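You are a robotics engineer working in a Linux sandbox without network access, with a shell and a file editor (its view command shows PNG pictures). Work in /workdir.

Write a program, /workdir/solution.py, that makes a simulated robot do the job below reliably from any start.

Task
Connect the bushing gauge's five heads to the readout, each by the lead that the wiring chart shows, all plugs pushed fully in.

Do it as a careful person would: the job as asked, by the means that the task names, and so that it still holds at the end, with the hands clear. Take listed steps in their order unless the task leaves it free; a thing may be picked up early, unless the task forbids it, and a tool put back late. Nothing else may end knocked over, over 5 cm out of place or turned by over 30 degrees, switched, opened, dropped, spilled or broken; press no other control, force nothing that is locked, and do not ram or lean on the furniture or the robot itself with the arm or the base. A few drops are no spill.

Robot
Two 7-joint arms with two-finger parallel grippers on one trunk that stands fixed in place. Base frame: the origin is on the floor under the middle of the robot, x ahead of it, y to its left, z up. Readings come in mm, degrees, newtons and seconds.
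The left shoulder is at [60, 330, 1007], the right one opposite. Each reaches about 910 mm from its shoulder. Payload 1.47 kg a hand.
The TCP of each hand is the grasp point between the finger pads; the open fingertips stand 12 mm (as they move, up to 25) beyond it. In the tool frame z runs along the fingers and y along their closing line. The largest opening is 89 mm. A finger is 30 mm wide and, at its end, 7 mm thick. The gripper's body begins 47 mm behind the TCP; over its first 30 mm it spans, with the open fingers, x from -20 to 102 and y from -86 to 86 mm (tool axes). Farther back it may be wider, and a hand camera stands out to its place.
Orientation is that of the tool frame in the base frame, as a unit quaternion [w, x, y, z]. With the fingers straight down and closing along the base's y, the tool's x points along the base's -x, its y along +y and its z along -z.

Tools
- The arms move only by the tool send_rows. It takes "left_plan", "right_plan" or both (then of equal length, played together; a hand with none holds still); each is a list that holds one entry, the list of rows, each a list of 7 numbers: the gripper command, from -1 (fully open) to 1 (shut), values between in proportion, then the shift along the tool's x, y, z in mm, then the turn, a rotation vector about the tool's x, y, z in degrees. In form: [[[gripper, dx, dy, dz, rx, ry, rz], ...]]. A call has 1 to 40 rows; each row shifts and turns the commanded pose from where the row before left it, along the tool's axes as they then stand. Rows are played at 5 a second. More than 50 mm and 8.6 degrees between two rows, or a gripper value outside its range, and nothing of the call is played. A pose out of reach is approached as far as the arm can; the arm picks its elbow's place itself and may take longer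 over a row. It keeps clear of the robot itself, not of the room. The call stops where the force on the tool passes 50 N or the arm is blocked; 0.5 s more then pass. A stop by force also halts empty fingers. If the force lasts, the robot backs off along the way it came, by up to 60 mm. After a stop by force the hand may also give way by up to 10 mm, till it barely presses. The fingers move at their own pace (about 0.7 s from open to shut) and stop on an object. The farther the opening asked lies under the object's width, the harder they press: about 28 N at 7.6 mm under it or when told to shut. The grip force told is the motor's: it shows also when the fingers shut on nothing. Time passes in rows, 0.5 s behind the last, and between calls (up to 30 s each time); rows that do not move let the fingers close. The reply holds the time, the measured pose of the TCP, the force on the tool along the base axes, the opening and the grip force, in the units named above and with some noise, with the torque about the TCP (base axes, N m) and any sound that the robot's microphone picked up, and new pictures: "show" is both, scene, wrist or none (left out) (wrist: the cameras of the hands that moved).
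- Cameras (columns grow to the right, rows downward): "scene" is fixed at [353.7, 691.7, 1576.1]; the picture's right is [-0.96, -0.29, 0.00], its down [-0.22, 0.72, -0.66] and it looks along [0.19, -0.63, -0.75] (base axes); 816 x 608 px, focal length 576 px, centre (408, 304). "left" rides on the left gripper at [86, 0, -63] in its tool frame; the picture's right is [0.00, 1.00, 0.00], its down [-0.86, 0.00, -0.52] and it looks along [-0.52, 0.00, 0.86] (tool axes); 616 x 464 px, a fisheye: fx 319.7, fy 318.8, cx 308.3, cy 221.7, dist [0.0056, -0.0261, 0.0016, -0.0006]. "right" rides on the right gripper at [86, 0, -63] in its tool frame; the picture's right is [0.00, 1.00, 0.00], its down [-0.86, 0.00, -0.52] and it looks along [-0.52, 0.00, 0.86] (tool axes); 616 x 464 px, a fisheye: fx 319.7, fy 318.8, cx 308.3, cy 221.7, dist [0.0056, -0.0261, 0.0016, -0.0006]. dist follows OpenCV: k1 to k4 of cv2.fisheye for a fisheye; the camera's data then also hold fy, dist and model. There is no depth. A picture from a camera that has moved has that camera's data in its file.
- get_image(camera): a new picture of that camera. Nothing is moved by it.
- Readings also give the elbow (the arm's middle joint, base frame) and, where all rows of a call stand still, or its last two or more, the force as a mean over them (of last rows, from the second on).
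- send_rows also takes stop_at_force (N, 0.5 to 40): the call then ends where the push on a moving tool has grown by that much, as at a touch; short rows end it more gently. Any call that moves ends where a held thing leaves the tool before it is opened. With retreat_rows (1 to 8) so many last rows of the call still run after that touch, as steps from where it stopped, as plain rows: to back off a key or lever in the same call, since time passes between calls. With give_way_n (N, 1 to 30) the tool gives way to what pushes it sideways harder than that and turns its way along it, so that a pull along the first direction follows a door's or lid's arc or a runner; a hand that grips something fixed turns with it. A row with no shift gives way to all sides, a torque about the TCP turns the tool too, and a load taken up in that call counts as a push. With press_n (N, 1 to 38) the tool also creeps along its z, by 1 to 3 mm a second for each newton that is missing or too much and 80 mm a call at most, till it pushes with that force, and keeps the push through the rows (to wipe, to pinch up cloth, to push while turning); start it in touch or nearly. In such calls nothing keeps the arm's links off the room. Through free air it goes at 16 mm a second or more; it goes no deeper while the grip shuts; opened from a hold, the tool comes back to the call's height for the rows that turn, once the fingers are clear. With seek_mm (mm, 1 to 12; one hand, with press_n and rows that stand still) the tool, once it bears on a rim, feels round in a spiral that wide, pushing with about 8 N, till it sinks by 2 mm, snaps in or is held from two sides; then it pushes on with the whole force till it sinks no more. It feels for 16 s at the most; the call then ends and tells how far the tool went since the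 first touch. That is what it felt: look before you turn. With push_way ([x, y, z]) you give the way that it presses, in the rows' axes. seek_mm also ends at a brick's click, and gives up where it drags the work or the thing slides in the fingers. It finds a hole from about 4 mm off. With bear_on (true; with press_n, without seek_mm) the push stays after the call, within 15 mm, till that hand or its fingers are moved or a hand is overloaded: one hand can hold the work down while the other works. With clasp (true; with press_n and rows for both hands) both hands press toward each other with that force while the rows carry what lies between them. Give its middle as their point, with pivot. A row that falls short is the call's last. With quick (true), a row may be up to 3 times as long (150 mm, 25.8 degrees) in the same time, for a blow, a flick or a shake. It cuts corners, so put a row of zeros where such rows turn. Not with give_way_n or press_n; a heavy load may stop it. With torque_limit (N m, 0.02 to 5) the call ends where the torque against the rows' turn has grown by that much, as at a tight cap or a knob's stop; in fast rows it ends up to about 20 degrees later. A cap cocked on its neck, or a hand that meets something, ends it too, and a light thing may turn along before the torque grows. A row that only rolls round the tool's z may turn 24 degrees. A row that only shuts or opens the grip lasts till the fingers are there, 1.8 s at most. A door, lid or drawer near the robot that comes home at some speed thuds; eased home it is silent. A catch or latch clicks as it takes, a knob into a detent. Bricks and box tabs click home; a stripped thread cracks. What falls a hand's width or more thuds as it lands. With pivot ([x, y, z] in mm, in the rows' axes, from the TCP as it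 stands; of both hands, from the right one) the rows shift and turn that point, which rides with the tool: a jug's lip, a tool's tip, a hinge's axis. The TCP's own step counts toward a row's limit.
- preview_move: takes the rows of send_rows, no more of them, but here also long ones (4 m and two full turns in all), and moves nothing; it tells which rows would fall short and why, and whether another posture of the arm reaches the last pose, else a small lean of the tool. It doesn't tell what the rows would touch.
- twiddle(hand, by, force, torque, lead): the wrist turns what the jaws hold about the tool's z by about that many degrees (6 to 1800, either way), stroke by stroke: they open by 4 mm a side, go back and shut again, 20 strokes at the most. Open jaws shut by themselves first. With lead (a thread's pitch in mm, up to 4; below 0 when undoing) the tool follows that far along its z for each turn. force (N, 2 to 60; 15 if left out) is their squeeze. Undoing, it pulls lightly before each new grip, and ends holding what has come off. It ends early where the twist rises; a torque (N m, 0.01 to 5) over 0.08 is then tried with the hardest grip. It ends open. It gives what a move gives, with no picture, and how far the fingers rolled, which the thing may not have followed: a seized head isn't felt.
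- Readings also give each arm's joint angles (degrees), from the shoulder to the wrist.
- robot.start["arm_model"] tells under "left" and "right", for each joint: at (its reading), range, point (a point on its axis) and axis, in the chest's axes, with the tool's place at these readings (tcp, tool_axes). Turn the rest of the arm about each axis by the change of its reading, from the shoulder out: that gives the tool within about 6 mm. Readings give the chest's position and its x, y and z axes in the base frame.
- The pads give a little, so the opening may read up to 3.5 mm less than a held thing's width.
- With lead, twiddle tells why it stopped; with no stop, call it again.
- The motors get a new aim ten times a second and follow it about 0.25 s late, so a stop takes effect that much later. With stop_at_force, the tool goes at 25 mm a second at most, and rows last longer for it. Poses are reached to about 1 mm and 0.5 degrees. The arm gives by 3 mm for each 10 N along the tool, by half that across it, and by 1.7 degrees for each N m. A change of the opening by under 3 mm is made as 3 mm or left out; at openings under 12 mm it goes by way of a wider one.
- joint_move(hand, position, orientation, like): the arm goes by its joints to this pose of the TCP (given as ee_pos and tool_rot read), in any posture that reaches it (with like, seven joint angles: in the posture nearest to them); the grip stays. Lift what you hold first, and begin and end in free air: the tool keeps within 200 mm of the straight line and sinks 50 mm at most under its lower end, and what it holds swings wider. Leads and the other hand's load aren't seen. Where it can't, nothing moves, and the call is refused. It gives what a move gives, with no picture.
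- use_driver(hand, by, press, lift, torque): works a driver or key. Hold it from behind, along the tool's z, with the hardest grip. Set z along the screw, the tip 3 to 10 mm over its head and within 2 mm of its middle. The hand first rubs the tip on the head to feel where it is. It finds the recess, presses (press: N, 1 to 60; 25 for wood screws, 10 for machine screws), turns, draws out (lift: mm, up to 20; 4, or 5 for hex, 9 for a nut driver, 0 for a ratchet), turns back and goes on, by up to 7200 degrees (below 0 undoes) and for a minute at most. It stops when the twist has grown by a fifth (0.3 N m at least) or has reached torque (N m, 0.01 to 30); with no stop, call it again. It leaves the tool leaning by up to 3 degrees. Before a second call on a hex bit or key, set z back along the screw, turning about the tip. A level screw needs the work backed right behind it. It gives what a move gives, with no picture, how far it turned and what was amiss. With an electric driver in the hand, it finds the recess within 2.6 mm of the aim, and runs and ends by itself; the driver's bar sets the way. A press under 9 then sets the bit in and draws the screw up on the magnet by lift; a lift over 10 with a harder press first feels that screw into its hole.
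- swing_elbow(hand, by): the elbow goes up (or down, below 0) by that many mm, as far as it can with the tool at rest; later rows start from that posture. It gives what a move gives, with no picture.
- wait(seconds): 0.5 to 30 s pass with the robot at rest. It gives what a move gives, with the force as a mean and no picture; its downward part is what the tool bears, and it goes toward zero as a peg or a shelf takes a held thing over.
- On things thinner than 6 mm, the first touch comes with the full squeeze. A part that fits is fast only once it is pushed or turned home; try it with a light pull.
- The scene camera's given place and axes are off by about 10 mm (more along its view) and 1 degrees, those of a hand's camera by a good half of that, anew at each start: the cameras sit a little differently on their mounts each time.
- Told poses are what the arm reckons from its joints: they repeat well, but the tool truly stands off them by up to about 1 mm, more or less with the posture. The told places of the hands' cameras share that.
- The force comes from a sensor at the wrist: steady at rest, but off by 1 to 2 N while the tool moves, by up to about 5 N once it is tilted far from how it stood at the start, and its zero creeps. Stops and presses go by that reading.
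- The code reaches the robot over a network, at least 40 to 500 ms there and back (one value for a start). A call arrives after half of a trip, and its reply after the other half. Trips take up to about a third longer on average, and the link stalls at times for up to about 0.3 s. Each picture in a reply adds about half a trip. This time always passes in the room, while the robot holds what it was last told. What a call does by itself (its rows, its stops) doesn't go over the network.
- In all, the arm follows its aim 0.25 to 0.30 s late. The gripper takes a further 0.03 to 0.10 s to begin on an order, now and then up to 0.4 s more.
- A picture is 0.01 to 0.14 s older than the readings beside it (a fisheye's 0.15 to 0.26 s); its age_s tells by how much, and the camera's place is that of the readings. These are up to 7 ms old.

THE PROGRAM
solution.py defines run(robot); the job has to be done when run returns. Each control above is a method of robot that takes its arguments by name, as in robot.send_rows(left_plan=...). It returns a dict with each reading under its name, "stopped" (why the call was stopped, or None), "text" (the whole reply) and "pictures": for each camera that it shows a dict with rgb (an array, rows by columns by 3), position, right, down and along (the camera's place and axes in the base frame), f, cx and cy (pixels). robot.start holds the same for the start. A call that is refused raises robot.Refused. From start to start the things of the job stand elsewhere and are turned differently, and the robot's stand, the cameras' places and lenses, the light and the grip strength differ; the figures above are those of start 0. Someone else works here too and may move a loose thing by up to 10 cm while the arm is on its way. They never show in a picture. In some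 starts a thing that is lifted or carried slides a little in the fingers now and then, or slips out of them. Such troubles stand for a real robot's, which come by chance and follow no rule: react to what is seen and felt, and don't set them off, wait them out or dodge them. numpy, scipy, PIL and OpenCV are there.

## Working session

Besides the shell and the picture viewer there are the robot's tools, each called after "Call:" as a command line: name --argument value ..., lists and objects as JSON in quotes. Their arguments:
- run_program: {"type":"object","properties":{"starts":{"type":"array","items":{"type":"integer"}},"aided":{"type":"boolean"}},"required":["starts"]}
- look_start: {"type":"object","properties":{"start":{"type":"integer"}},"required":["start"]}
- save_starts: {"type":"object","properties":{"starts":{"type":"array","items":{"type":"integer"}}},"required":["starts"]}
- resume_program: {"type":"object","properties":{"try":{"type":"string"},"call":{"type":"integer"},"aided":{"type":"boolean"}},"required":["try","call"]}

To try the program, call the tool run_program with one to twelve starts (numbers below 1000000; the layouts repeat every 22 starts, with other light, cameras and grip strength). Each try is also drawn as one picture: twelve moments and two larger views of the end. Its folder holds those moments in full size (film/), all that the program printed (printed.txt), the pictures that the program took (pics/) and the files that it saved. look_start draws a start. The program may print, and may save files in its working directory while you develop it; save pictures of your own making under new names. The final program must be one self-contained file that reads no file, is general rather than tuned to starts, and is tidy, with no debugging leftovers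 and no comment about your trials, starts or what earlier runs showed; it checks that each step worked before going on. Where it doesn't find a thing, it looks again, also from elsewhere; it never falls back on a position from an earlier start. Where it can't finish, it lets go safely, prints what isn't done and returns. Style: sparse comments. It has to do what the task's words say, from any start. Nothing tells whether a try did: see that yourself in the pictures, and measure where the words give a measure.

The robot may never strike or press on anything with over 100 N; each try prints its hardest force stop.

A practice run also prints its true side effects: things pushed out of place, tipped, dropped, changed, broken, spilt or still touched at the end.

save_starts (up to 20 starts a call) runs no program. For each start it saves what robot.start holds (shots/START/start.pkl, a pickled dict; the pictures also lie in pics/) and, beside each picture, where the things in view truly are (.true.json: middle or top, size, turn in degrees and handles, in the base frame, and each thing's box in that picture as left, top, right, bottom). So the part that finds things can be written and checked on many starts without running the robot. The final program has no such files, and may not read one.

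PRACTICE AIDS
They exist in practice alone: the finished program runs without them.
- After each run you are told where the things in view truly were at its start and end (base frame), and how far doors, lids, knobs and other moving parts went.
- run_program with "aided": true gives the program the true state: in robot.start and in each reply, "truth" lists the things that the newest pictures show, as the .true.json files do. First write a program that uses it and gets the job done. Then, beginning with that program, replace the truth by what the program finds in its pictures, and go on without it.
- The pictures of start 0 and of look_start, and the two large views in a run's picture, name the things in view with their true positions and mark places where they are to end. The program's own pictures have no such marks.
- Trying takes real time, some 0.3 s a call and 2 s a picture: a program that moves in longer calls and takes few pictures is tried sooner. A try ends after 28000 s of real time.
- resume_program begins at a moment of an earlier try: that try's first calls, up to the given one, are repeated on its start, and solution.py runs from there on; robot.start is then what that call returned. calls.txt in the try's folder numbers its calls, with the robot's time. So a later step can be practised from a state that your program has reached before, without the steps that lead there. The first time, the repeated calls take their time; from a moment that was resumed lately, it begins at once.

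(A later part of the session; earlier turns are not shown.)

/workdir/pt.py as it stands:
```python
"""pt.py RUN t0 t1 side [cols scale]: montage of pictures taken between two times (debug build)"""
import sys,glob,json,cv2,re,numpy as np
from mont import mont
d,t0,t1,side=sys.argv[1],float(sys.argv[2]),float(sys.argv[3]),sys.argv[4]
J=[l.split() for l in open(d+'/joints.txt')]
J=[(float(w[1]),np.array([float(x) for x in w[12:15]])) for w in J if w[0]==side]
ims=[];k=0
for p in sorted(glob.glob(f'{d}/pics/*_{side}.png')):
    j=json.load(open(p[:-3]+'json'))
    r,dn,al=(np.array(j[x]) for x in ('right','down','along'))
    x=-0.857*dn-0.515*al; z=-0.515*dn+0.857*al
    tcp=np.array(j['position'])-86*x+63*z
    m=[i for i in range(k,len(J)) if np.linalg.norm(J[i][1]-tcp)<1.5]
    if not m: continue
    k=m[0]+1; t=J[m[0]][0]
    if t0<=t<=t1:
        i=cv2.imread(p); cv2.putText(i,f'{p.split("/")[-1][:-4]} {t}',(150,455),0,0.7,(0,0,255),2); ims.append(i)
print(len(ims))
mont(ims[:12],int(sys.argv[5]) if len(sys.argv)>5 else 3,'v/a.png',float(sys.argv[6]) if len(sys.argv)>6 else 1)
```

```bash
cd /workdir && cat parts/p5.py
```

```text
# ---------------------------------------------------------------- one box and its hand

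def first_success(action, choices):
    """Try action on each of choices until it works."""
    for choice in choices[:-1]:
        with contextlib.suppress(Failure):
            return action(choice)
        dbg('   FAILED', action, choice)  #DBG
    return action(choices[-1])


class Station:
    """A hand and the box whose sockets it serves."""

    # camera places: out from the box, outward along it, up; then yaw and pitch
    CALIBRATION_VIEWS = ((170, 0, 65, 0, 45), (190, 70, 100, 0, 22), (140, 0, 170, 0, 0),
                         (145, -130, 100, 42, 22), (115, -115, 150, 70, 0))
    OVERVIEWS = ((220, 70, 260), (150, 220, 240), (170, -80, 240), (90, 0, 240))
    CARRY_HEIGHT = 85.0
    SNAG = 4.0  # a caught cord must stop the hand before it can pull a seated plug out
    TRIES = 12
    BORDER = -160.0  # midway between the boxes; far beyond it a hand would meet the other arm

    def __init__(self, hand, name):
        self.hand, self.name = hand, name
        self.panel = self.words = self.bench = None
        self.sockets = {}  # by the lead's colour
        self.loose = {}  # the plugs last seen on the bench, by colour
        self.tries = dict.fromkeys(COLOURS, 0)
        self.fumbles = dict.fromkeys(COLOURS, 0)  # failed tries in a row
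        self.flush = {}  # the gap that each plug showed when it had just been pushed home
        self.misses = []  # places where a pinch of a cord has failed
        self.held = None  # the middle of the held plug, in tool axes
        self.taken = None  # the grasp by which that plug was taken

    def point(self, out, outward, up):
        return self.panel.point(out, -self.hand.outward * outward, up)

    def outwardness(self, point):
        return (self.panel.centre - point) @ self.panel.right * self.hand.outward

    def own_side(self, plan):
        return self.outwardness(plan.points) > self.BORDER

    def home(self, colour):
        """A plug as it stands when it is fully in this colour's socket."""
        socket = self.panel.sockets[self.sockets[colour]]
        return Plug(colour, socket - BARREL_HALF * self.panel.inward, self.panel.yaw)

    def pending(self):
        return [colour for colour in self.sockets if (self.name, colour) not in self.bench.seated]

    def to_do(self):
        return [colour for colour in self.pending() if self.tries[colour] < self.TRIES]

    # ------------------------------------------------------------ measuring

    def locate(self, eye, accept):
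        """Find the box from eye, measure its sockets and the camera's mount, and read its labels."""
        hand = self.hand
        hand.reset_at(*hand.camera_at(np.array(eye, float), 0, 29), hand.LOOKING_AHEAD)
        self.panel = next(filter(accept, find_panels(hand.look())), None)
        if self.panel is None:
            raise Failure(f"the {self.name} was not found")
        pictures = [hand.look(hand.camera_at(self.point(*place), self.panel.yaw + hand.outward * yaw, pitch)).picture
                    for *place, yaw, pitch in self.CALIBRATION_VIEWS]
        self.panel, hand.mount = fit_panel(pictures, self.panel)
        self.words = read_labels(View(pictures[0], hand.mount), self.panel)

    def stand_at(self, place):
        hand = self.hand
        position, axes = hand.camera_at(self.point(*place), self.panel.yaw + 10 * hand.outward)
        if np.linalg.norm(hand.position - position) > 5:
            hand.reset_at(position, axes)

    def stand_by(self):
        self.stand_at(self.OVERVIEWS[0])

    def overview(self, place, **options):
        self.stand_at(place)
        middle = self.point(90, place[1], 0)
        return Plan(self.hand.look(), self.bench, middle, self.panel.yaw, 720, 320, 1.0, **options)

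    def feel_bench(self, place):
        """Touch the bench where it is bare, to learn its height as this arm reckons it."""
        hand, bench = self.hand, self.bench
        plan = self.overview(place)
        room = plan.room(plan.others(None) > 0.5)
        cost = np.linalg.norm(plan.points - self.point(120, 120, 0), axis=2) + 20 * (35 - room).clip(0)
        cost[bench.ahead_of_boxes(plan.points) < 80] = np.inf
        spot = plan.points[np.unravel_index(cost.argmin(), cost.shape)]
        grasp = Grasp(Plug(None, spot, self.panel.yaw + 90 * hand.outward), offset=0)
        hand.grip = hand.command_for(WIDE)
        hand.go(grasp.pose(100), grasp.pose(25))
        hand.move(grasp.pose(9), step=5, stop_at_force=5)
        touched = hand.touch(-16 * UP)
        height = hand.position[2] - FINGER_REACH
        hand.shift(60 * UP, step=15)
        dbg('   bench', round(bench.height, 1), round(height, 1), spot.round())  #DBG
        if not touched or abs(height - bench.height) > 5:
            raise Failure("the bench was not felt where it was seen")
        bench.height = height
        self.panel = Panel([*self.panel.centre[:2], height + SOCKET_HEIGHT], self.panel.yaw)

    # ------------------------------------------------------------ finding

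    def own_plug(self, plan, colour):
        """This side's plug of a lead, if the plan shows it."""
        plugs = [plug for plug in plan.plugs(colour) if self.outwardness(plug.centre) > self.BORDER - 60][:2]
        if len(plugs) == 1 and all(plug.colour != colour for plug in self.bench.seated.values()):
            points_inward = plugs[0].axis @ self.panel.right * self.hand.outward > 0
            if points_inward and self.outwardness(plugs[0].centre) < -125:
                return None
        return max(plugs, key=lambda plug: self.outwardness(plug.centre), default=None)

    def survey(self):
        """Find this side's loose plugs, from further places if some are not seen at once."""
        self.loose = {}
        for place in self.OVERVIEWS:
            missing = [colour for colour in self.to_do() if colour not in self.loose]
            if not missing:
                break
            with contextlib.suppress(Failure):
                plan = self.overview(place)
                plugs = (self.own_plug(plan, colour) for colour in missing)
                self.loose.update({plug.colour: plug for plug in plugs if plug})
        self.stand_by()

    def study(self, plug):
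        """Look down on a plug; returns it as it lies now, and the plan of its surroundings."""
        hand, bench = self.hand, self.bench
        for _ in range(3):
            ahead = bench.ahead_of_boxes(plug.centre)
            yaw = hand.outward * np.clip(hand.outward * hand.reachable_yaw(plug.yaw), 70, 130)
            eye = plug.centre - self.panel.inward * (np.clip(ahead, 45, 190) - ahead) - 35 * heading(yaw) + 205 * UP
            plan = Plan(hand.look(hand.camera_at(eye, yaw)), bench, plug.centre, 0, 300, 300, 0.8)
            found = min(plan.plugs(plug.colour), key=lambda p: np.linalg.norm(p.centre - plug.centre), default=None)
            if found is None:
                break
            if np.linalg.norm(found.centre - plug.centre) < 30:
                return found, plan
            plug = found
        raise Failure(f"the {plug.colour} plug is not where it was seen")

    def close_up(self, view, plug):
        """The plug as a picture from close by shows it: unchanged if it is hidden, None if it is gone."""
        plan = Plan(view, self.bench, plug.centre, plug.yaw, 120, 140, 0.5)
        barrel = plug.outline(view.position, plan.rays, BARREL_RADIUS, -BARREL_HALF, BARREL_HALF) > 0
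        if (plan.seen & (plan.others(plug.colour) < 0.5))[barrel].mean() < 0.6:
            dbg('    close hidden')  #DBG
            return plug
        found = plan.refit(plug, blurs=(4.0, 2.0, 0.8))
        dbg('    close', found and (np.round(plug.local(found.centre), 1), round(wrap(found.yaw - plug.yaw), 1), round(found.misfit, 2)))  #DBG
        return found

    def vanishing_point(self, colour):
        """Where the cord of a lead whose plug is not seen passes out of sight."""
        plan = self.overview(self.OVERVIEWS[0], level=CORD_THICKNESS / 2)
        cord = ndimage.binary_opening(plan.shares[colour] > 0.5, disc(1)) & self.own_side(plan)
        if not cord.any():
            raise Failure(f"the {colour} lead is not in sight")
        points = plan.points[cord]
        hidden = plan.room(~plan.seen)[cord] < 6
        return points[np.argmax(self.outwardness(points) + 250 * hidden)]

    # ------------------------------------------------------------ picking up

    def lower(self, grasp, beyond=0.0):
        """Lower the fingers till they touch something. Returns how far short of the grasp they are."""
        self.hand.move(grasp.pose(-beyond), step=0.8, stop_at_force=3)
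        short = float((grasp.position - self.hand.position) @ grasp.axes[:, 2])
        dbg('      lowered', round(short, 1), self.hand.read('opening'))  #DBG
        return short

    def part_cords(self, grasp):
        """Come down shut on the barrel and open from there, so that no cord gets between the fingers."""
        hand = self.hand
        hand.open_to(0)
        hand.move(grasp.pose(grasp.depth + BARREL_RADIUS), step=1.5, stop_at_force=2)
        for opening in PARTING:
            hand.open_to(opening)
            short = self.lower(grasp)
            if short < 1.5 or grasp.clearance(self.bench) < 8:
                break
        return short

    def grip(self, grasp):
        """Lower the fingers and shut them. Returns how far short of the grasp they stopped."""
        hand = self.hand
        if grasp.raised:
            short = self.part_cords(grasp)
        elif hand.move(grasp.pose(6), step=5, stop_at_force=5):
            raise Failure("the fingers met something on their way down")
        else:
            short = self.lower(grasp, beyond=4)
            # the lower of two leaning fingers lifts as they shut, so the hand follows it down
            hand.shift((1.5 if abs(grasp.lean) > 12 else -0.5) * grasp.axes[:, 2], settle=0)
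        if short > 6:
            raise Failure("the fingers landed on something")
        hand.open_to(0)
        if grasp.raised: hand.look()  #DBG
        dbg('    grip short', round(short, 1), hand.read('opening'), hand.read('force'))  #DBG
        self.held = hand.axes.T @ (grasp.plug.centre + min(short, 0) * UP - hand.position) * [1, 0, 1]
        return short

    def holds_barrel(self):
        return 11.5 < self.hand.read("opening") < 14.5

    def carried_to(self, centre, axes):
        """The pose that brings the middle of the held plug to centre."""
        return centre - axes @ self.held, axes

    def held_at(self, height=None):
        centre = self.hand.position + self.hand.axes @ self.held
        return centre if height is None else np.array([*centre[:2], self.bench.height + height])

    def aim(self, grasp, *way):
        """Look from just above a grasp and line up with the plug. Returns the new grasp and how far off the old was."""
        hand, plug = self.hand, grasp.plug
        hand.grip = hand.command_for(grasp.opening)
        seen = self.close_up(hand.look(*way, grasp.pose(40)), plug)
        mismatch = plug.mismatch(seen) if seen else np.inf  # grows if the plug is propped up on a cord
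        if mismatch > 12:
            raise Failure(f"the {plug.colour} plug has moved")
        along, _ = plug.local(seen.centre)
        grasp = grasp.on(Plug(plug.colour, seen.centre - 0.5 * along * plug.axis, seen.yaw))
        if grasp.clearance(self.bench) < -2:
            raise Failure(f"there is no room for the hand at the {plug.colour} plug")
        hand.go(grasp.pose(22))
        return grasp, mismatch

    def pick_up(self, grasp, clutter):
        """Take a lying plug in a firm, level grip."""
        hand = self.hand
        grasp, mismatch = self.aim(grasp, grasp.pose(100))
        short = self.grip(grasp)
        if not 4 < hand.read("opening") < 22:
            raise Failure(f"the fingers missed the {grasp.plug.colour} plug")
        self.taken = grasp
        firm = grasp.firm and short < 2 and mismatch < 3.5
        if abs(grasp.lean) > 17:
            hand.shift(-16 * unit(grasp.axes[:, 2] * [1, 1, 0]) + 2.5 * UP, step=4)
        entangled = clutter.entangles(colour for colour in self.sockets if colour not in self.pending())
        if entangled:
            self.shed_cords(grasp.plug.yaw)
        if not (firm and self.holds_barrel()):
            spot = clear_spot(clutter, grasp.plug, self.bench, 90 * hand.outward)
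            self.regrip(spot, self.CARRY_HEIGHT if entangled else 26)

    def shed_cords(self, yaw):
        """Lift the held plug and tip it both ways, so that cords which lie across it slide off."""
        dbg('   shed')  #DBG
        way = [(45, self.hand.axes), (90, attitude(yaw, -25)), (125, attitude(yaw, 35)), (110, attitude(yaw))]
        if self.hand.move(*(self.carried_to(self.held_at(height), axes) for height, axes in way),
                          step=12, stop_at_force=self.SNAG):
            raise Failure("a cord is caught on the hand")
        self.hand.look()  #DBG

    def lay_down(self, grasp, height, **options):
        """Carry the held plug at that height to the place of a grasp, set it down and open the fingers."""
        hand, spot = self.hand, grasp.plug.centre
        over = np.array([*spot[:2], self.bench.height + height])
        hand.go(self.carried_to(self.held_at(height), hand.axes), self.carried_to(over, hand.axes),
                self.carried_to(over, grasp.axes), self.carried_to(spot + 8 * UP, grasp.axes), step=12, **options)
        hand.touch(-14 * UP, force=2.5)
        hand.shift(0.6 * UP, settle=0)
        hand.open_to(grasp.opening)
        self.taken = None

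    def regrip(self, spot, height):
        """Carry the held plug at that height to a clear spot and take it again there, deep between upright fingers."""
        dbg('   regrip at', spot.centre.round(1), round(spot.yaw))  #DBG
        self.lay_down(Grasp(spot), height, stop_at_force=self.SNAG)
        seen = self.close_up(self.hand.look(), spot)
        if seen:
            grasp = Grasp(Plug(spot.colour, spot.centre + spot.local(seen.centre)[0] * spot.axis, spot.yaw))
        else:  # the fingers hide it or shade it
            grasp, _ = self.aim(Grasp(spot))
        if self.grip(grasp) > 2 or not self.holds_barrel():
            raise Failure(f"the grip on the {spot.colour} plug is not firm")
        self.taken = grasp

    def roll(self, position, axes, stroke):
        """Roll a plug under the shut fingertips."""
        hand = self.hand
        dbg('   roll', position.round(), stroke.round())  #DBG
        hand.grip = hand.command_for(0)
        hand.go((position + 100 * UP, hand.axes), (position + 100 * UP, axes), (position + 72 * UP, axes))
        if not hand.move((position + 6 * UP, axes), step=5, stop_at_force=5) and hand.touch(-11 * UP):
            hand.shift(-0.7 * UP)
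            hand.shift(stroke, step=2.5, stop_at_force=8)
        hand.shift(100 * UP, step=15)

    def tug(self, colour, end):
        """Draw a lead's loose end into the open by its cord."""
        hand, bench = self.hand, self.bench
        ahead = bench.ahead_of_boxes(end)
        eye = end - self.panel.inward * (np.clip(ahead + 60, 140, 230) - ahead) + 220 * UP
        hand.rise(bench.height + 150)
        view = hand.look(hand.camera_at(eye, self.panel.yaw))
        plan = Plan(view, bench, end, self.panel.yaw, 600, 400, 0.8, level=CORD_THICKNESS / 2)
        grasp, way = choose_pinch(plan, self.own_side(plan), colour, end, bench, self.misses)
        along = -(max(40, 0.3 * np.linalg.norm(grasp.plug.centre - end)) + 5 * self.tries[colour]) * way
        out = -self.panel.inward * np.clip(130 - bench.ahead_of_boxes(grasp.plug.centre + along), -90, 90)
        dbg('   tug', colour, end.round(), grasp.plug.centre.round(), round(grasp.plug.yaw), out.round(), along.round())  #DBG
        hand.grip = hand.command_for(grasp.opening)
        hand.go(grasp.pose(110), grasp.pose(22))
        self.grip(grasp)
        if not 0.8 < hand.read("opening") < 11:
            self.misses.append(grasp.plug.centre)
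            raise Failure(f"the fingers missed the {colour} cord")
        for leg in (14 * UP, out, along, -8 * UP):
            hand.shift(leg, step=3, stop_at_force=5)
        self.let_go()

    def let_go(self):
        """Set down whatever the hand holds, and back away."""
        hand, taken, self.taken = self.hand, self.taken, None
        if taken and hand.read("opening") > 4 and self.held_at()[2] > self.bench.height + 14:
            height = self.held_at()[2] - self.bench.height
            with contextlib.suppress(Failure):
                near = np.linalg.norm(self.held_at(BARREL_RADIUS) - taken.plug.centre) < 20
                self.lay_down(taken, height if near or height < 30 else self.CARRY_HEIGHT)
        if hand.read("opening") < NARROW - 2:
            hand.open_to(NARROW)
        hand.shift(-50 * hand.axes[:, 2], step=15)

    # ------------------------------------------------------------ plugging in

    def before(self, home, short, up=0.0):
        """The pose that holds the plug that far short of home."""
        return self.carried_to(home.centre - short * home.axis + up * UP, attitude(home.yaw))

    def short_of(self, home):
        return float((home.centre - self.held_at()) @ home.axis)

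    def plug_in(self, home):
        hand, pin = self.hand, PIN_END - BARREL_HALF
        hand.go(self.carried_to(self.held_at(self.CARRY_HEIGHT), hand.axes),
                self.before(home, pin + 27, self.CARRY_HEIGHT - SOCKET_HEIGHT),
                self.before(home, pin + 18, 12), self.before(home, pin + 12),
                step=20, settle=2, stop_at_force=self.SNAG)
        hand.look()  #DBG
        dbg('    standoff', self.held.round(1))  #DBG
        if not self.holds_barrel():
            raise Failure(f"the {home.colour} plug has slid in the fingers")
        hand.move(self.before(home, -4), step=0.8, stop_at_force=4)
        if not self.push_home(home):
            hand.shift(-22 * home.axis, step=3)
            raise Failure(f"the {home.colour} plug did not snap in")
        self.taken = None
        self.fumbles[home.colour] = 0
        self.bench.seated[self.name, home.colour] = home
        hand.open_to(WIDE)
        hand.shift(60 * UP, step=15)

    def push_home(self, home):
        """Push the held plug, whose pin is at the socket, ever harder. Returns whether it snapped in."""
        hand, first, snapped = self.hand, self.short_of(home), False
        dbg('    first touch', round(first, 1), (hand.position - self.before(home, 0)[0])[1:].round(1))  #DBG
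        for force in (12, 22, 30):
            borne = np.clip(-hand.read("force") @ home.axis - 3, 0, force - 3)
            hand.touch((10 + force / 2.6) * home.axis, force=float(force - borne), step=1.0)
            dbg('    push', force, round(first - self.short_of(home), 1), (hand.position - self.before(home, 0)[0])[1:].round(1), hand.read('force'), hand.heard_snap())  #DBG
            snapped = snapped or hand.heard_snap()
            if snapped and force > 12:
                break
            if not snapped and force == 12 and first > 5 and first - self.short_of(home) < 1.5:
                hand.send(hand.still(3), press_n=12, seek_mm=5, push_way=[-1, 0, 0])
                dbg('    seek', round(first - self.short_of(home), 1), (hand.position - self.before(home, 0)[0])[1:].round(1), hand.heard_snap(), str(hand.reply['stopped'])[:80])  #DBG
                snapped = hand.heard_snap()
                if not snapped and first - self.short_of(home) < 2.5:
                    break
        return snapped

    def connect(self, colour):
        """Plug in this side's end of a lead, or else make it easier to get at."""
        self.tries[colour] += 1
        dbg('==', self.name, colour, self.hand.reply['t'], 'try', self.tries[colour], 'missing', set(self.to_do()) - set(self.loose))  #DBG
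        if colour not in self.loose:
            return self.tug(colour, self.vanishing_point(colour))
        plug = self.loose[colour]
        self.fumbles[colour] += 1
        for _ in range(4 if self.fumbles[colour] <= 2 else 0):
            plug, plan = self.study(plug)
            clutter = Clutter(plan, plug)
            grasp, roll = choose_grasp(clutter, plug, self.bench), choose_roll(plug, self.bench)
            if grasp:
                self.pick_up(grasp, clutter)
                return self.plug_in(self.home(colour))
            wedged = self.bench.box_distance(plug.centre) < 14  # so short a roll is apt to spring back
            if not roll or wedged and self.tries[colour] % 2:
                break
            self.roll(*roll)
        self.fumbles[colour] = 0
        return self.tug(colour, plug.centre)

    # ------------------------------------------------------------ checking

    def gaps(self):
        """How far each plug that is seen at its socket stands out of it."""
        gaps = {}
        for outward in (0, 50, -50):
            missing = [colour for colour in self.sockets if colour not in self.pending() and colour not in gaps]
            if not missing:
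                break
            self.stand_at((70, outward, 225))
            plan = Plan(self.hand.look(), self.bench, self.point(55, 0, 0), self.panel.yaw, 260, 110, 0.6,
                        level=SOCKET_HEIGHT)
            for colour in missing:
                home = self.home(colour)
                plug = plan.fit(lambda x: Plug(colour, home.centre - x[0] * home.axis + x[1] * self.panel.right,
                                               home.yaw), [1, 0], blurs=(4.0, 2.0, 0.8))
                dbg('    inspect', colour, plug and (np.round(home.local(plug.centre), 1), round(plug.misfit, 2)))  #DBG
                if plug and abs(home.local(plug.centre)[1]) < 4 and -12 < home.local(plug.centre)[0] < 4:
                    gap = -home.local(plug.centre)[0]
                    gaps[colour] = gap - self.flush.setdefault(colour, min(gap, 1.0))
        return gaps

    def rework(self, colour, gap, draw_out):
        """Take hold of a plug that stands out of its socket; push it in, or draw it out onto the bench."""
        hand, home = self.hand, self.home(colour)
        dbg('   push again', colour, round(gap, 1), draw_out)  #DBG
        grasp = Grasp(Plug(colour, home.centre - gap * home.axis, home.yaw))
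        hand.grip = hand.command_for(WIDE)
        hand.go(grasp.pose(80), grasp.pose(22))
        if not hand.move(grasp.pose(0), step=3, stop_at_force=4):
            hand.open_to(0)
            if self.holds_barrel() and draw_out:
                hand.shift(-75 * home.axis, step=3)
                hand.touch(-SOCKET_HEIGHT * UP, step=2)
            elif self.holds_barrel():
                hand.touch(22 * home.axis, force=25, step=1.0)
            hand.open_to(WIDE)
        hand.shift(60 * UP, step=15)

    def verify(self):
        """Look at the sockets and rework what stands out. What is not fully in then counts as loose again."""
        gaps = self.gaps()
        for draw_out, limit in ((False, 1.3), (True, 2.5)):
            proud = {colour: gap for colour, gap in gaps.items() if gap > limit}
            for colour, gap in proud.items():
                with contextlib.suppress(Failure):
                    self.rework(colour, gap, draw_out)
            if proud:
                gaps = self.gaps()
        for colour in self.sockets:
            if gaps.get(colour, np.inf) > 2.5:
                self.bench.seated.pop((self.name, colour), None)
        self.stand_by()
```

```bash
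cd /workdir && cat parts/p6.py parts/p4.py
```

```text
# ---------------------------------------------------------------- the job

# camera places: out from the readout, to the right, up; then pitch
CHART_VIEWS = ((50, -120, 250, 45), (70, -160, 260, 45), (50, -70, 250, 45), (110, -140, 290, 43), (90, -200, 260, 45),
               (90, -20, 270, 45))
LEAD_SPAN = 550.0  # how far a loose end can lie from the bend in front of the seated end


def harm(first, later):
    """How much plugging in one end, (station, colour), would hinder the later pick-up of another."""
    station, home = first[0], first[0].home(first[1])
    start, centre = (end[0].loose[end[1]].centre for end in (first, later))
    ahead = station.bench.ahead_of_boxes(centre)
    near_box, near_edge = ahead < 60, ahead > Bench.FRONT - 60
    cramped = station.bench.box_distance(centre) < 40
    if first[1] == later[1]:
        drag = np.linalg.norm(home.centre - 75 * home.axis - centre) - LEAD_SPAN
        return (0.015 + 0.03 * near_box) * max(drag, 0) + near_edge * (0.5 + 0.005 * max(-drag, 0))
    place, socket = station.outwardness(centre), station.outwardness(home.centre)
    exposed = ramp(later[0].outwardness(centre), 170, 70)
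    if later[0] is not station:
        return 0.1 * exposed
    blocked = (ahead < 90 and abs(place - socket) < 50) * (8.0 if near_box else 1.0)
    crosses = socket > station.outwardness(station.home(later[1]).centre)
    # on its way to the socket a cord sweeps over what lies inward of it and nearer to the box
    swept = ramp(place - max(station.outwardness(start), socket + 25), 40, 0)
    nearer = ramp(ahead - station.bench.ahead_of_boxes(start), 50, 10)
    covered = swept * (0.15 + nearer * (0.35 + exposed)) + 0.5 * (place < socket + 45)
    return blocked + covered + 0.1 * crosses + 0.15 * (near_box or near_edge) + 2.0 * cramped


def next_end(stations):
    """The (station, colour) that begins the order of work with the least harm."""
    ends = [(station, colour) for station in stations for colour in station.to_do()]
    rounds = [station.tries[colour] // 3 for station, colour in ends]
    ends = [end for end, turn in zip(ends, rounds) if turn == min(rounds)]
    unseen = [(station, colour) for station, colour in ends if colour not in station.loose]
    if unseen:
        return unseen[0]
    harms = np.array([[harm(first, later) for later in ends] for first in ends])
    best = {(): (0.0, None)}
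    for count in range(1, len(ends) + 1):
        for group in itertools.combinations(range(len(ends)), count):
            rests = ((k, [other for other in group if other != k]) for k in group)
            best[group] = min((harms[k, rest].sum() + best[tuple(rest)][0], k) for k, rest in rests)
    dbg('   order harm', round(best[tuple(range(len(ends)))][0], 2), [(s.name[0], c, s.loose[c].centre[:2].round().tolist(), round(s.loose[c].yaw)) for s, c in ends])  #DBG
    return ends[best[tuple(range(len(ends)))][1]]


def read_wiring(gauge, readout):
    """Read the chart from several places, until two readings agree."""
    hand, readings = readout.hand, []
    hand.rise(BENCH_HEIGHT + 260)
    for *place, pitch in CHART_VIEWS:
        view = hand.look(hand.camera_at(readout.panel.point(*place), readout.panel.yaw, pitch))
        with contextlib.suppress(Failure):
            readings.append(read_chart(view, gauge.words, readout.words))
            if readings.count(readings[-1]) == 2:
                return readings[-1]
    raise Failure("the wiring chart could not be read")


def prepare(gauge, readout):
    """Measure both boxes and the bench, and read which socket each lead belongs in."""
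    readout.hand.park()
    first_success(lambda eye: gauge.locate(eye, lambda panel: panel.centre[1] > 50),
                  [(370, 200, 930), (400, 280, 920), (400, 120, 920)])
    gauge.hand.park()
    eyes = [gauge.panel.point(*place) for place in ((260, 310, 140), (210, 360, 130), (220, 270, 120))]
    first_success(lambda eye: readout.locate(eye, lambda panel: gauge.outwardness(panel.centre) < -240), eyes)
    wiring, seated = read_wiring(gauge, readout), {}
    for side, station in ((1, readout), (0, gauge)):
        station.bench = Bench([gauge.panel, readout.panel], station.panel.centre[2] - SOCKET_HEIGHT, seated)
        station.sockets = {colour: sockets[side] for colour, sockets in wiring.items()}
        first_success(station.feel_bench, station.OVERVIEWS)
        station.stand_by()


def connect_all(stations):
    while any(station.to_do() for station in stations):
        for station in stations:
            station.survey()
        station, colour = next_end(stations)
        try:
            station.connect(colour)
        except Failure as failure:
            dbg('   FAILED', failure)  #DBG
            print(f"Trying again: {failure}.")
            station.let_go()
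        station.verify()


def run(robot):
    stations = [Station(Hand(robot, "left"), "gauge"), Station(Hand(robot, "right"), "readout")]
    try:
        prepare(*stations)
        for _ in range(3):
            connect_all(stations)
            for station in stations:
                station.verify()
            if not any(station.to_do() for station in stations):
                break
    except Failure as failure:
        dbg('   STOPPED', failure)  #DBG
        print(f"Stopped: {failure}.")
    for station in stations:
        with contextlib.suppress(Failure):
            station.let_go()
            station.hand.park()
    undone = [f"the {colour} lead at the {station.name}" for station in stations
              for colour in (station.pending() if station.sockets else COLOURS)]
    print(f"Not plugged in: {', '.join(undone)}." if undone else "All five leads are connected.")


# ---------------------------------------------------------------- motion

class Hand:
    """One arm with its gripper and camera."""

    CAMERA = np.array([86.0, 0.0, -63.0])
    LOOKING_DOWN = [-55, 25, 85, 112, -25, 70, -137]  # postures that keep the wrist well bent
    LOOKING_AHEAD = [-45, 45, 80, 125, -80, 55, -100]
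    PARKED = {"left": (500.0, 400.0, 980.0), "right": (500.0, -260.0, 980.0)}  # a wall stands close on the right

    def __init__(self, robot, side):
        self.robot, self.side = robot, side
        self.outward = 1 if side == "left" else -1
        self.mount = np.zeros(6)
        self.take(robot.start)
        self.grip = self.command_for(self.read("opening"))

    def read(self, name):
        return np.asarray(self.reply[f"{self.side}_{name}"], float)

    def take(self, reply):
        self.reply = reply
        print(self.side, reply['t'], *self.read('joint angles'), *self.read('elbow'), *self.read('ee_pos'), file=open('joints.txt', 'a'))  #DBG
        self.position = self.read("ee_pos")
        self.axes = Rotation.from_quat(np.roll(self.read("tool_rot"), -1)).as_matrix()

    @staticmethod
    def command_for(opening):
        return float(np.clip(1 - 2 * opening / MAX_OPENING, -1, 1))

    def reachable_yaw(self, yaw):
        """The yaw counted the way that this wrist can turn."""
        return self.outward * ((self.outward * yaw + 40) % 360 - 40)

    def send(self, rows, **options):
        try:
            self.take(self.robot.send_rows(**{f"{self.side}_plan": [rows]}, **options))
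        except self.robot.Refused as refusal:
            raise Failure(f"a move of the {self.side} hand was refused: {refusal}") from refusal
        return self.reply["stopped"]

    def heard_snap(self):
        return "snap" in self.reply["text"]

    def still(self, count):
        return [[self.grip, 0, 0, 0, 0, 0, 0] for _ in range(count)]

    def rows_to(self, poses, step):
        rows, position, axes = [], self.position, self.axes
        for goal, goal_axes in poses:
            start, end = (self.reachable_yaw(yaw_of(a[:, 1]) - 90) for a in (axes, goal_axes))
            tilts = [Rotation.from_euler("z", -yaw, degrees=True) * Rotation.from_matrix(a)
                     for yaw, a in ((start, axes), (end, goal_axes))]
            tilt = (tilts[0].inv() * tilts[1]).as_rotvec(degrees=True)
            count = int(max(np.linalg.norm(goal - position) / step, (abs(end - start) + np.linalg.norm(tilt)) / 8)) + 1
            shift = (goal - position) / count
            for share in np.arange(1, count + 1) / count:
                turned = (Rotation.from_euler("z", start + share * (end - start), degrees=True) * tilts[0]
                          * Rotation.from_rotvec(share * tilt, degrees=True)).as_matrix()
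                turn = Rotation.from_matrix(axes.T @ turned).as_rotvec(degrees=True)
                rows.append([self.grip, *map(float, axes.T @ shift), *map(float, turn)])
                axes = turned
            position = goal
        return rows

    def move(self, *poses, step=40.0, settle=1, **options):
        """Go straight through poses (position, axes). Returns why the hand was stopped, if it was."""
        rows = self.rows_to(poses, step) + self.still(settle)
        for first in range(0, len(rows), 40):
            last = first + 40 >= len(rows)
            if self.send(rows[first:first + 40], **{k: v for k, v in options.items() if last or k != "show"}):
                break
        dbg('      mv', self.side[0], self.reply['t'], poses[-1][0].round(1), (self.position - poses[-1][0]).round(1), self.read('force'), self.read('opening'), self.read('joint angles')[-1], (self.reply['stopped'] or '')[:90], 'SNAP' if 'snap' in self.reply['text'] else '')  #DBG
        return self.reply["stopped"]

    def go(self, *poses, **options):
        """Move through free air and make sure that the hand arrived."""
        position, axes = poses[-1]
        for way in (poses, poses[-1:]):
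            if self.move(*way, **options):
                raise Failure(f"the {self.side} hand was stopped on its way")
            askew = np.degrees(Rotation.from_matrix(self.axes.T @ axes).magnitude())
            if np.linalg.norm(self.position - position) < 4 and askew < 2.3:
                return
        raise Failure(f"the {self.side} hand did not reach {np.round(position)}")

    def shift(self, by, **options):
        return self.move((self.position + by, self.axes), **options)

    def touch(self, by, force=3.0, step=0.8):
        """Creep on until something pushes back. Returns whether it did."""
        return bool(self.shift(by, step=step, stop_at_force=force))

    def look(self, *poses):
        """A picture from the last of poses, or from here."""
        if self.move(*(poses or [(self.position, self.axes)]), settle=3, show="wrist"):
            raise Failure(f"the {self.side} hand was stopped on its way")
        return View(self.reply["pictures"][self.side], self.mount)

    def camera_at(self, position, yaw, pitch=0.0):
        axes = attitude(yaw, pitch)
        return position - axes @ self.CAMERA, axes

    def open_to(self, opening):
        self.grip = self.command_for(opening)
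        self.send(self.still(2))
        dbg('      grip', self.reply['t'], opening, self.read('opening'), self.read('finger_force'), self.read('force'))  #DBG

    def rise(self, height):
        """Go straight up clear of the sockets, then on up to that height within easy reach."""
        x, y, z = self.position
        if z < height:
            clear = np.clip(BENCH_HEIGHT + 120, z, height)
            self.move((np.array([x, y, clear]), self.axes), (np.array([min(x, 580), y, height]), self.axes))

    def swing_to(self, position, axes, posture):
        """Move by the joints to a pose, in the posture nearest to the given one. Returns whether it arrived."""
        turn = np.roll(Rotation.from_matrix(axes).as_quat(), 1)
        try:
            self.take(self.robot.joint_move(hand=self.side, position=position.tolist(), orientation=turn.tolist(),
                                            like=posture))
        except self.robot.Refused as refusal:  #DBG
            dbg('   JOINT MOVE REFUSED', refusal)  #DBG
            return False  #DBG
        except self.robot.Refused:
            return False
        dbg('      jm', self.reply['t'], self.position, self.reply['stopped'], self.read('joint angles'), self.read('elbow'))  #DBG
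        return not self.reply["stopped"]

    def reset_at(self, position, axes, posture=LOOKING_DOWN):
        """Go as near as it can to a pose high above the bench, and stand there with the elbow out."""
        self.rise(BENCH_HEIGHT + 220)
        if not self.swing_to(position, axes, posture):
            self.move((position, axes))
            self.swing_to(self.position, self.axes, posture)

    def park(self):
        self.reset_at(np.array(self.PARKED[self.side]), attitude(10 * self.outward))
```

```bash
cd /workdir && cat parts/p2.py && python pt.py runs/040_start91 270 400 right 4 0.6
```

```text
# ---------------------------------------------------------------- leads

HUES = {"red": (335, 25), "yellow": (30, 72), "green": (85, 168), "blue": (190, 250)}
CHROMA = {"red": 1.9, "yellow": 2.0, "green": 0.95, "blue": 1.45}  # in units of the bench's brightness


def ramp(x, low, high):
    return np.clip((x - low) / (high - low), 0, 1)


def colour_shares(rgb, ground):
    """For each lead colour, how much each pixel shows it against the colour of the ground."""
    balanced = (rgb / ground).astype(np.float32)
    headroom = np.clip(250 / ground.max(-1), 1.15, 2.1)  # contrasts shrink in a bright picture
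    hue, saturation, value = cv2.split(cv2.cvtColor(balanced, cv2.COLOR_RGB2HSV))
    vivid = ramp(saturation, 0.16, 0.3)
    shares = {"white": ramp((balanced.min(-1) - 1) / (headroom - 1), 0.27, 0.82) * (1 - vivid)}
    for name, (low, high) in HUES.items():
        strength = ramp(saturation * value / (CHROMA[name] * headroom), 0.07, 0.24)
        shares[name] = strength * vivid * ((hue - low) % 360 <= (high - low) % 360)
    return shares


class Plug:
    """A plug: the middle of its barrel and the way that its pin points."""

    def __init__(self, colour, centre, yaw):
        self.colour, self.centre, self.yaw = colour, np.asarray(centre, float), yaw
        self.axis = heading(yaw)
        self.misfit = 0.0

    def local(self, points):
        """Level coordinates along and across the plug."""
        return (points - self.centre) @ self.axis, (points - self.centre) @ heading(self.yaw + 90)

    def mismatch(self, other):
        """How far the ends of this barrel lie from those of another."""
        return max(np.linalg.norm(self.centre - other.centre + end * (self.axis - other.axis))
                   for end in (-BARREL_HALF, BARREL_HALF))

    def distance(self, points):
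        """Distance from the plug's surface, taken as a cylinder from boot to pin."""
        offset = points - self.centre
        station = np.clip(offset @ self.axis, BOOT_END, PIN_END - BARREL_RADIUS)
        return np.linalg.norm(offset - station[..., None] * self.axis, axis=-1) - BARREL_RADIUS

    def outline(self, eye, rays, radius, start, end):
        """How far inside a cylinder on the plug's axis each ray passes."""
        offset = eye - self.centre
        along, offset_along = rays @ self.axis, offset @ self.axis
        across, offset_across = rays - along[..., None] * self.axis, offset - offset_along * self.axis
        slant = np.sqrt(1 - along ** 2)
        nearest = -(across @ offset_across) / slant ** 2
        miss = np.linalg.norm(offset_across + nearest[..., None] * across, axis=-1)
        station = offset_along + nearest * along
        chord = np.sqrt(np.maximum(radius ** 2 - miss ** 2, 0)) * np.abs(along)
        return np.minimum(radius - miss, chord + slant * np.minimum(station - start, end - station))

    def painted(self, eye, rays, blur):
        """How much of the lead's colour each ray would meet."""
        barrel, boot, cord = (ramp(self.outline(eye, rays, *part), -blur, blur) for part in (
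            (BARREL_RADIUS + 0.5, -BARREL_HALF, BARREL_HALF), (4.0, BOOT_END, -BARREL_HALF), (2.3, -60, BOOT_END)))
        if (eye - self.centre) @ self.axis < -BARREL_HALF:
            return np.maximum(cord, barrel * (1 - boot))
        return np.maximum(barrel, cord * (1 - boot))


class Bench:
    """The bench top, the boxes on it and the plugs that are seated in them."""

    BOX_HALF_WIDTH, BOX_DEPTH, BOX_HEIGHT = 125.0, 165.0, 72.0
    FRONT = 245.0  # from the boxes to the bench's edge

    def __init__(self, panels, height, seated):
        self.panels, self.height, self.seated = panels, height, seated

    def ahead_of_boxes(self, points):
        return (self.panels[0].centre - points) @ self.panels[0].inward

    def box_distance(self, points):
        """Distance from the nearest box."""
        above = (points[..., 2] - self.height - self.BOX_HEIGHT).clip(0)
        distances = []
        for panel in self.panels:
            offset = points - panel.point(-self.BOX_DEPTH / 2)
            distances.append(np.hypot((np.abs(offset @ panel.inward) - self.BOX_DEPTH / 2).clip(0),
                                      (np.abs(offset @ panel.right) - self.BOX_HALF_WIDTH).clip(0)))
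        return np.hypot(np.min(distances, axis=0), above)

    def clearance(self, points):
        return min([self.box_distance(points).min()] + [plug.distance(points).min() for plug in self.seated.values()])

    def in_sight(self, eye, points):
        """Where points over the bench are hidden neither by a box nor by a seated plug."""
        climb = (eye - points) / (eye[2] - points[..., 2:])
        free = self.ahead_of_boxes(points) < self.FRONT
        for rise in (-7, 15, 40, 64, 110):
            ground = (points + climb * rise) * [1, 1, 0]
            free &= self.box_distance(ground) > 2
        for plug in self.seated.values():
            free &= plug.outline(eye, unit(points - eye), BARREL_RADIUS + 2, BOOT_END, BARREL_HALF + 2) < 0
        return free


class Plan:
    """A picture laid out on a level above the bench, with the leads' colours picked out."""

    def __init__(self, view, bench, centre, yaw, width, depth, step, level=BARREL_RADIUS):
        self.view, self.step = view, step
        centre = np.array([centre[0], centre[1], bench.height + level])
        self.points = grid(centre, heading(yaw - 90), -heading(yaw), width, depth, step)
        self.rays = unit(self.points - view.position)
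        self.rgb = view.sample(self.points)
        self.seen = self.rgb.max(2) > 0
        if level < SOCKET_HEIGHT:
            self.seen &= bench.in_sight(view.position, self.points)
        else:
            self.seen &= bench.box_distance(self.points) > 4
        lit = self.rgb[self.seen & (self.rgb.max(2) > 30)]
        if len(lit) < 100:
            raise Failure("the bench is not in view")
        ground = np.median(lit, axis=0) + 1
        relative = self.rgb / ground
        grey = np.where(self.seen & (relative.max(2) > 0.45), relative.min(2), 1).astype(np.float32)
        coarse = ndimage.percentile_filter(grey[::int(4 / step), ::int(4 / step)], 45, 13)
        ground = ground * cv2.resize(cv2.blur(coarse, (5, 5)), grey.shape[::-1]).clip(0.6, 1.6)[..., None]
        self.shares = {name: share * self.seen for name, share in colour_shares(self.rgb, ground).items()}
        self.dark = ramp((self.rgb / ground).max(2), 0.75, 0.4) * self.seen

    def at(self, layer, points):
        """A layer's values at points on the plan's level; 0 off the plan."""
        origin = self.points[0, 0]
        axes = np.array([self.points[1, 0] - origin, self.points[0, 1] - origin]) / self.step ** 2
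        cells = np.moveaxis((points - origin) @ axes.T, -1, 0)
        return ndimage.map_coordinates(layer.astype(np.float32), cells, order=1)

    def others(self, colour):
        return np.max([share for name, share in self.shares.items() if name != colour], axis=0)

    def room(self, taken):
        """The distance from each place to the nearest that is taken or not seen."""
        return ndimage.distance_transform_edt(np.pad(self.seen & ~taken, 1))[1:-1, 1:-1] * self.step

    def tail(self, plug):
        """How clearly a black boot and a cord follow on the barrel's rear end."""
        boot = self.at(self.dark, plug.centre - np.arange(18, 26)[:, None] * plug.axis).mean()
        ways = np.array([heading(plug.yaw + bend) for bend in range(-30, 31, 6)])
        cords = plug.centre + BOOT_END * plug.axis - np.arange(5, 30)[:, None, None] * ways
        return boot + self.at(self.shares[plug.colour], cords).mean(0).max()

    def fit(self, placed, start, blurs=(2.0, 0.8)):
        """The plug placed(x) that matches the picture best, or None."""
        x, plug = np.array(start, float), placed(start)
        own, covered = self.shares[plug.colour], self.others(plug.colour)
        for blur in blurs:
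            along, across = plug.local(self.points)
            near = (np.abs(along + 4) < 33) & (np.abs(across) < 14) & self.seen
            if near.sum() * self.step ** 2 < 500:
                return None
            rays, shown, weight = self.rays[near], own[near], 1 - 0.8 * covered[near]
            fit = least_squares(lambda x: weight * (placed(x).painted(self.view.position, rays, blur) - shown),
                                x, max_nfev=15, xtol=1e-5)
            x, plug = fit.x, placed(fit.x)
        painted = plug.painted(self.view.position, rays, blur)
        plug.misfit = float((fit.fun ** 2).sum() / (weight ** 2 * painted).sum().clip(1))
        return plug if (painted * shown).sum() * self.step ** 2 > 150 and plug.misfit < 0.4 else None

    def refit(self, plug, **options):
        """A lying plug moved and turned to where the picture shows it, or None."""
        return self.fit(lambda x: Plug(plug.colour, [x[0], x[1], plug.centre[2]], 3 * x[2]),
                        [*plug.centre[:2], plug.yaw / 3], **options)

    def plugs(self, colour):
        """The plugs of this colour that lie on the bench, best match first."""
        own = self.shares[colour].astype(np.float32)
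        filled = cv2.morphologyEx(own, cv2.MORPH_CLOSE, disc(4 / self.step))
        thick = cv2.morphologyEx((filled > 0.5).astype(np.uint8), cv2.MORPH_OPEN, disc(4.5 / self.step))
        labels, count = ndimage.label(thick)
        found = []
        for k in range(1, count + 1):
            blob = self.points[labels == k]
            if not 120 < len(blob) * self.step ** 2 < 1500:
                continue
            yaw = yaw_of(np.linalg.eigh(np.cov(blob[:, :2].T))[1][:, 1])
            fits = [plug for plug in (self.refit(Plug(colour, blob.mean(0), yaw + turn)) for turn in (0, 180)) if plug]
            found += sorted(fits, key=lambda plug: plug.misfit - 0.2 * self.tail(plug))[:1]
            dbg('     ', colour, [(p.centre[:2].round(1).tolist(), round(wrap(p.yaw), 1), round(p.misfit, 2), round(float(self.tail(p)), 2)) for p in fits])  #DBG
        return sorted(found, key=lambda plug: plug.misfit)
11
```

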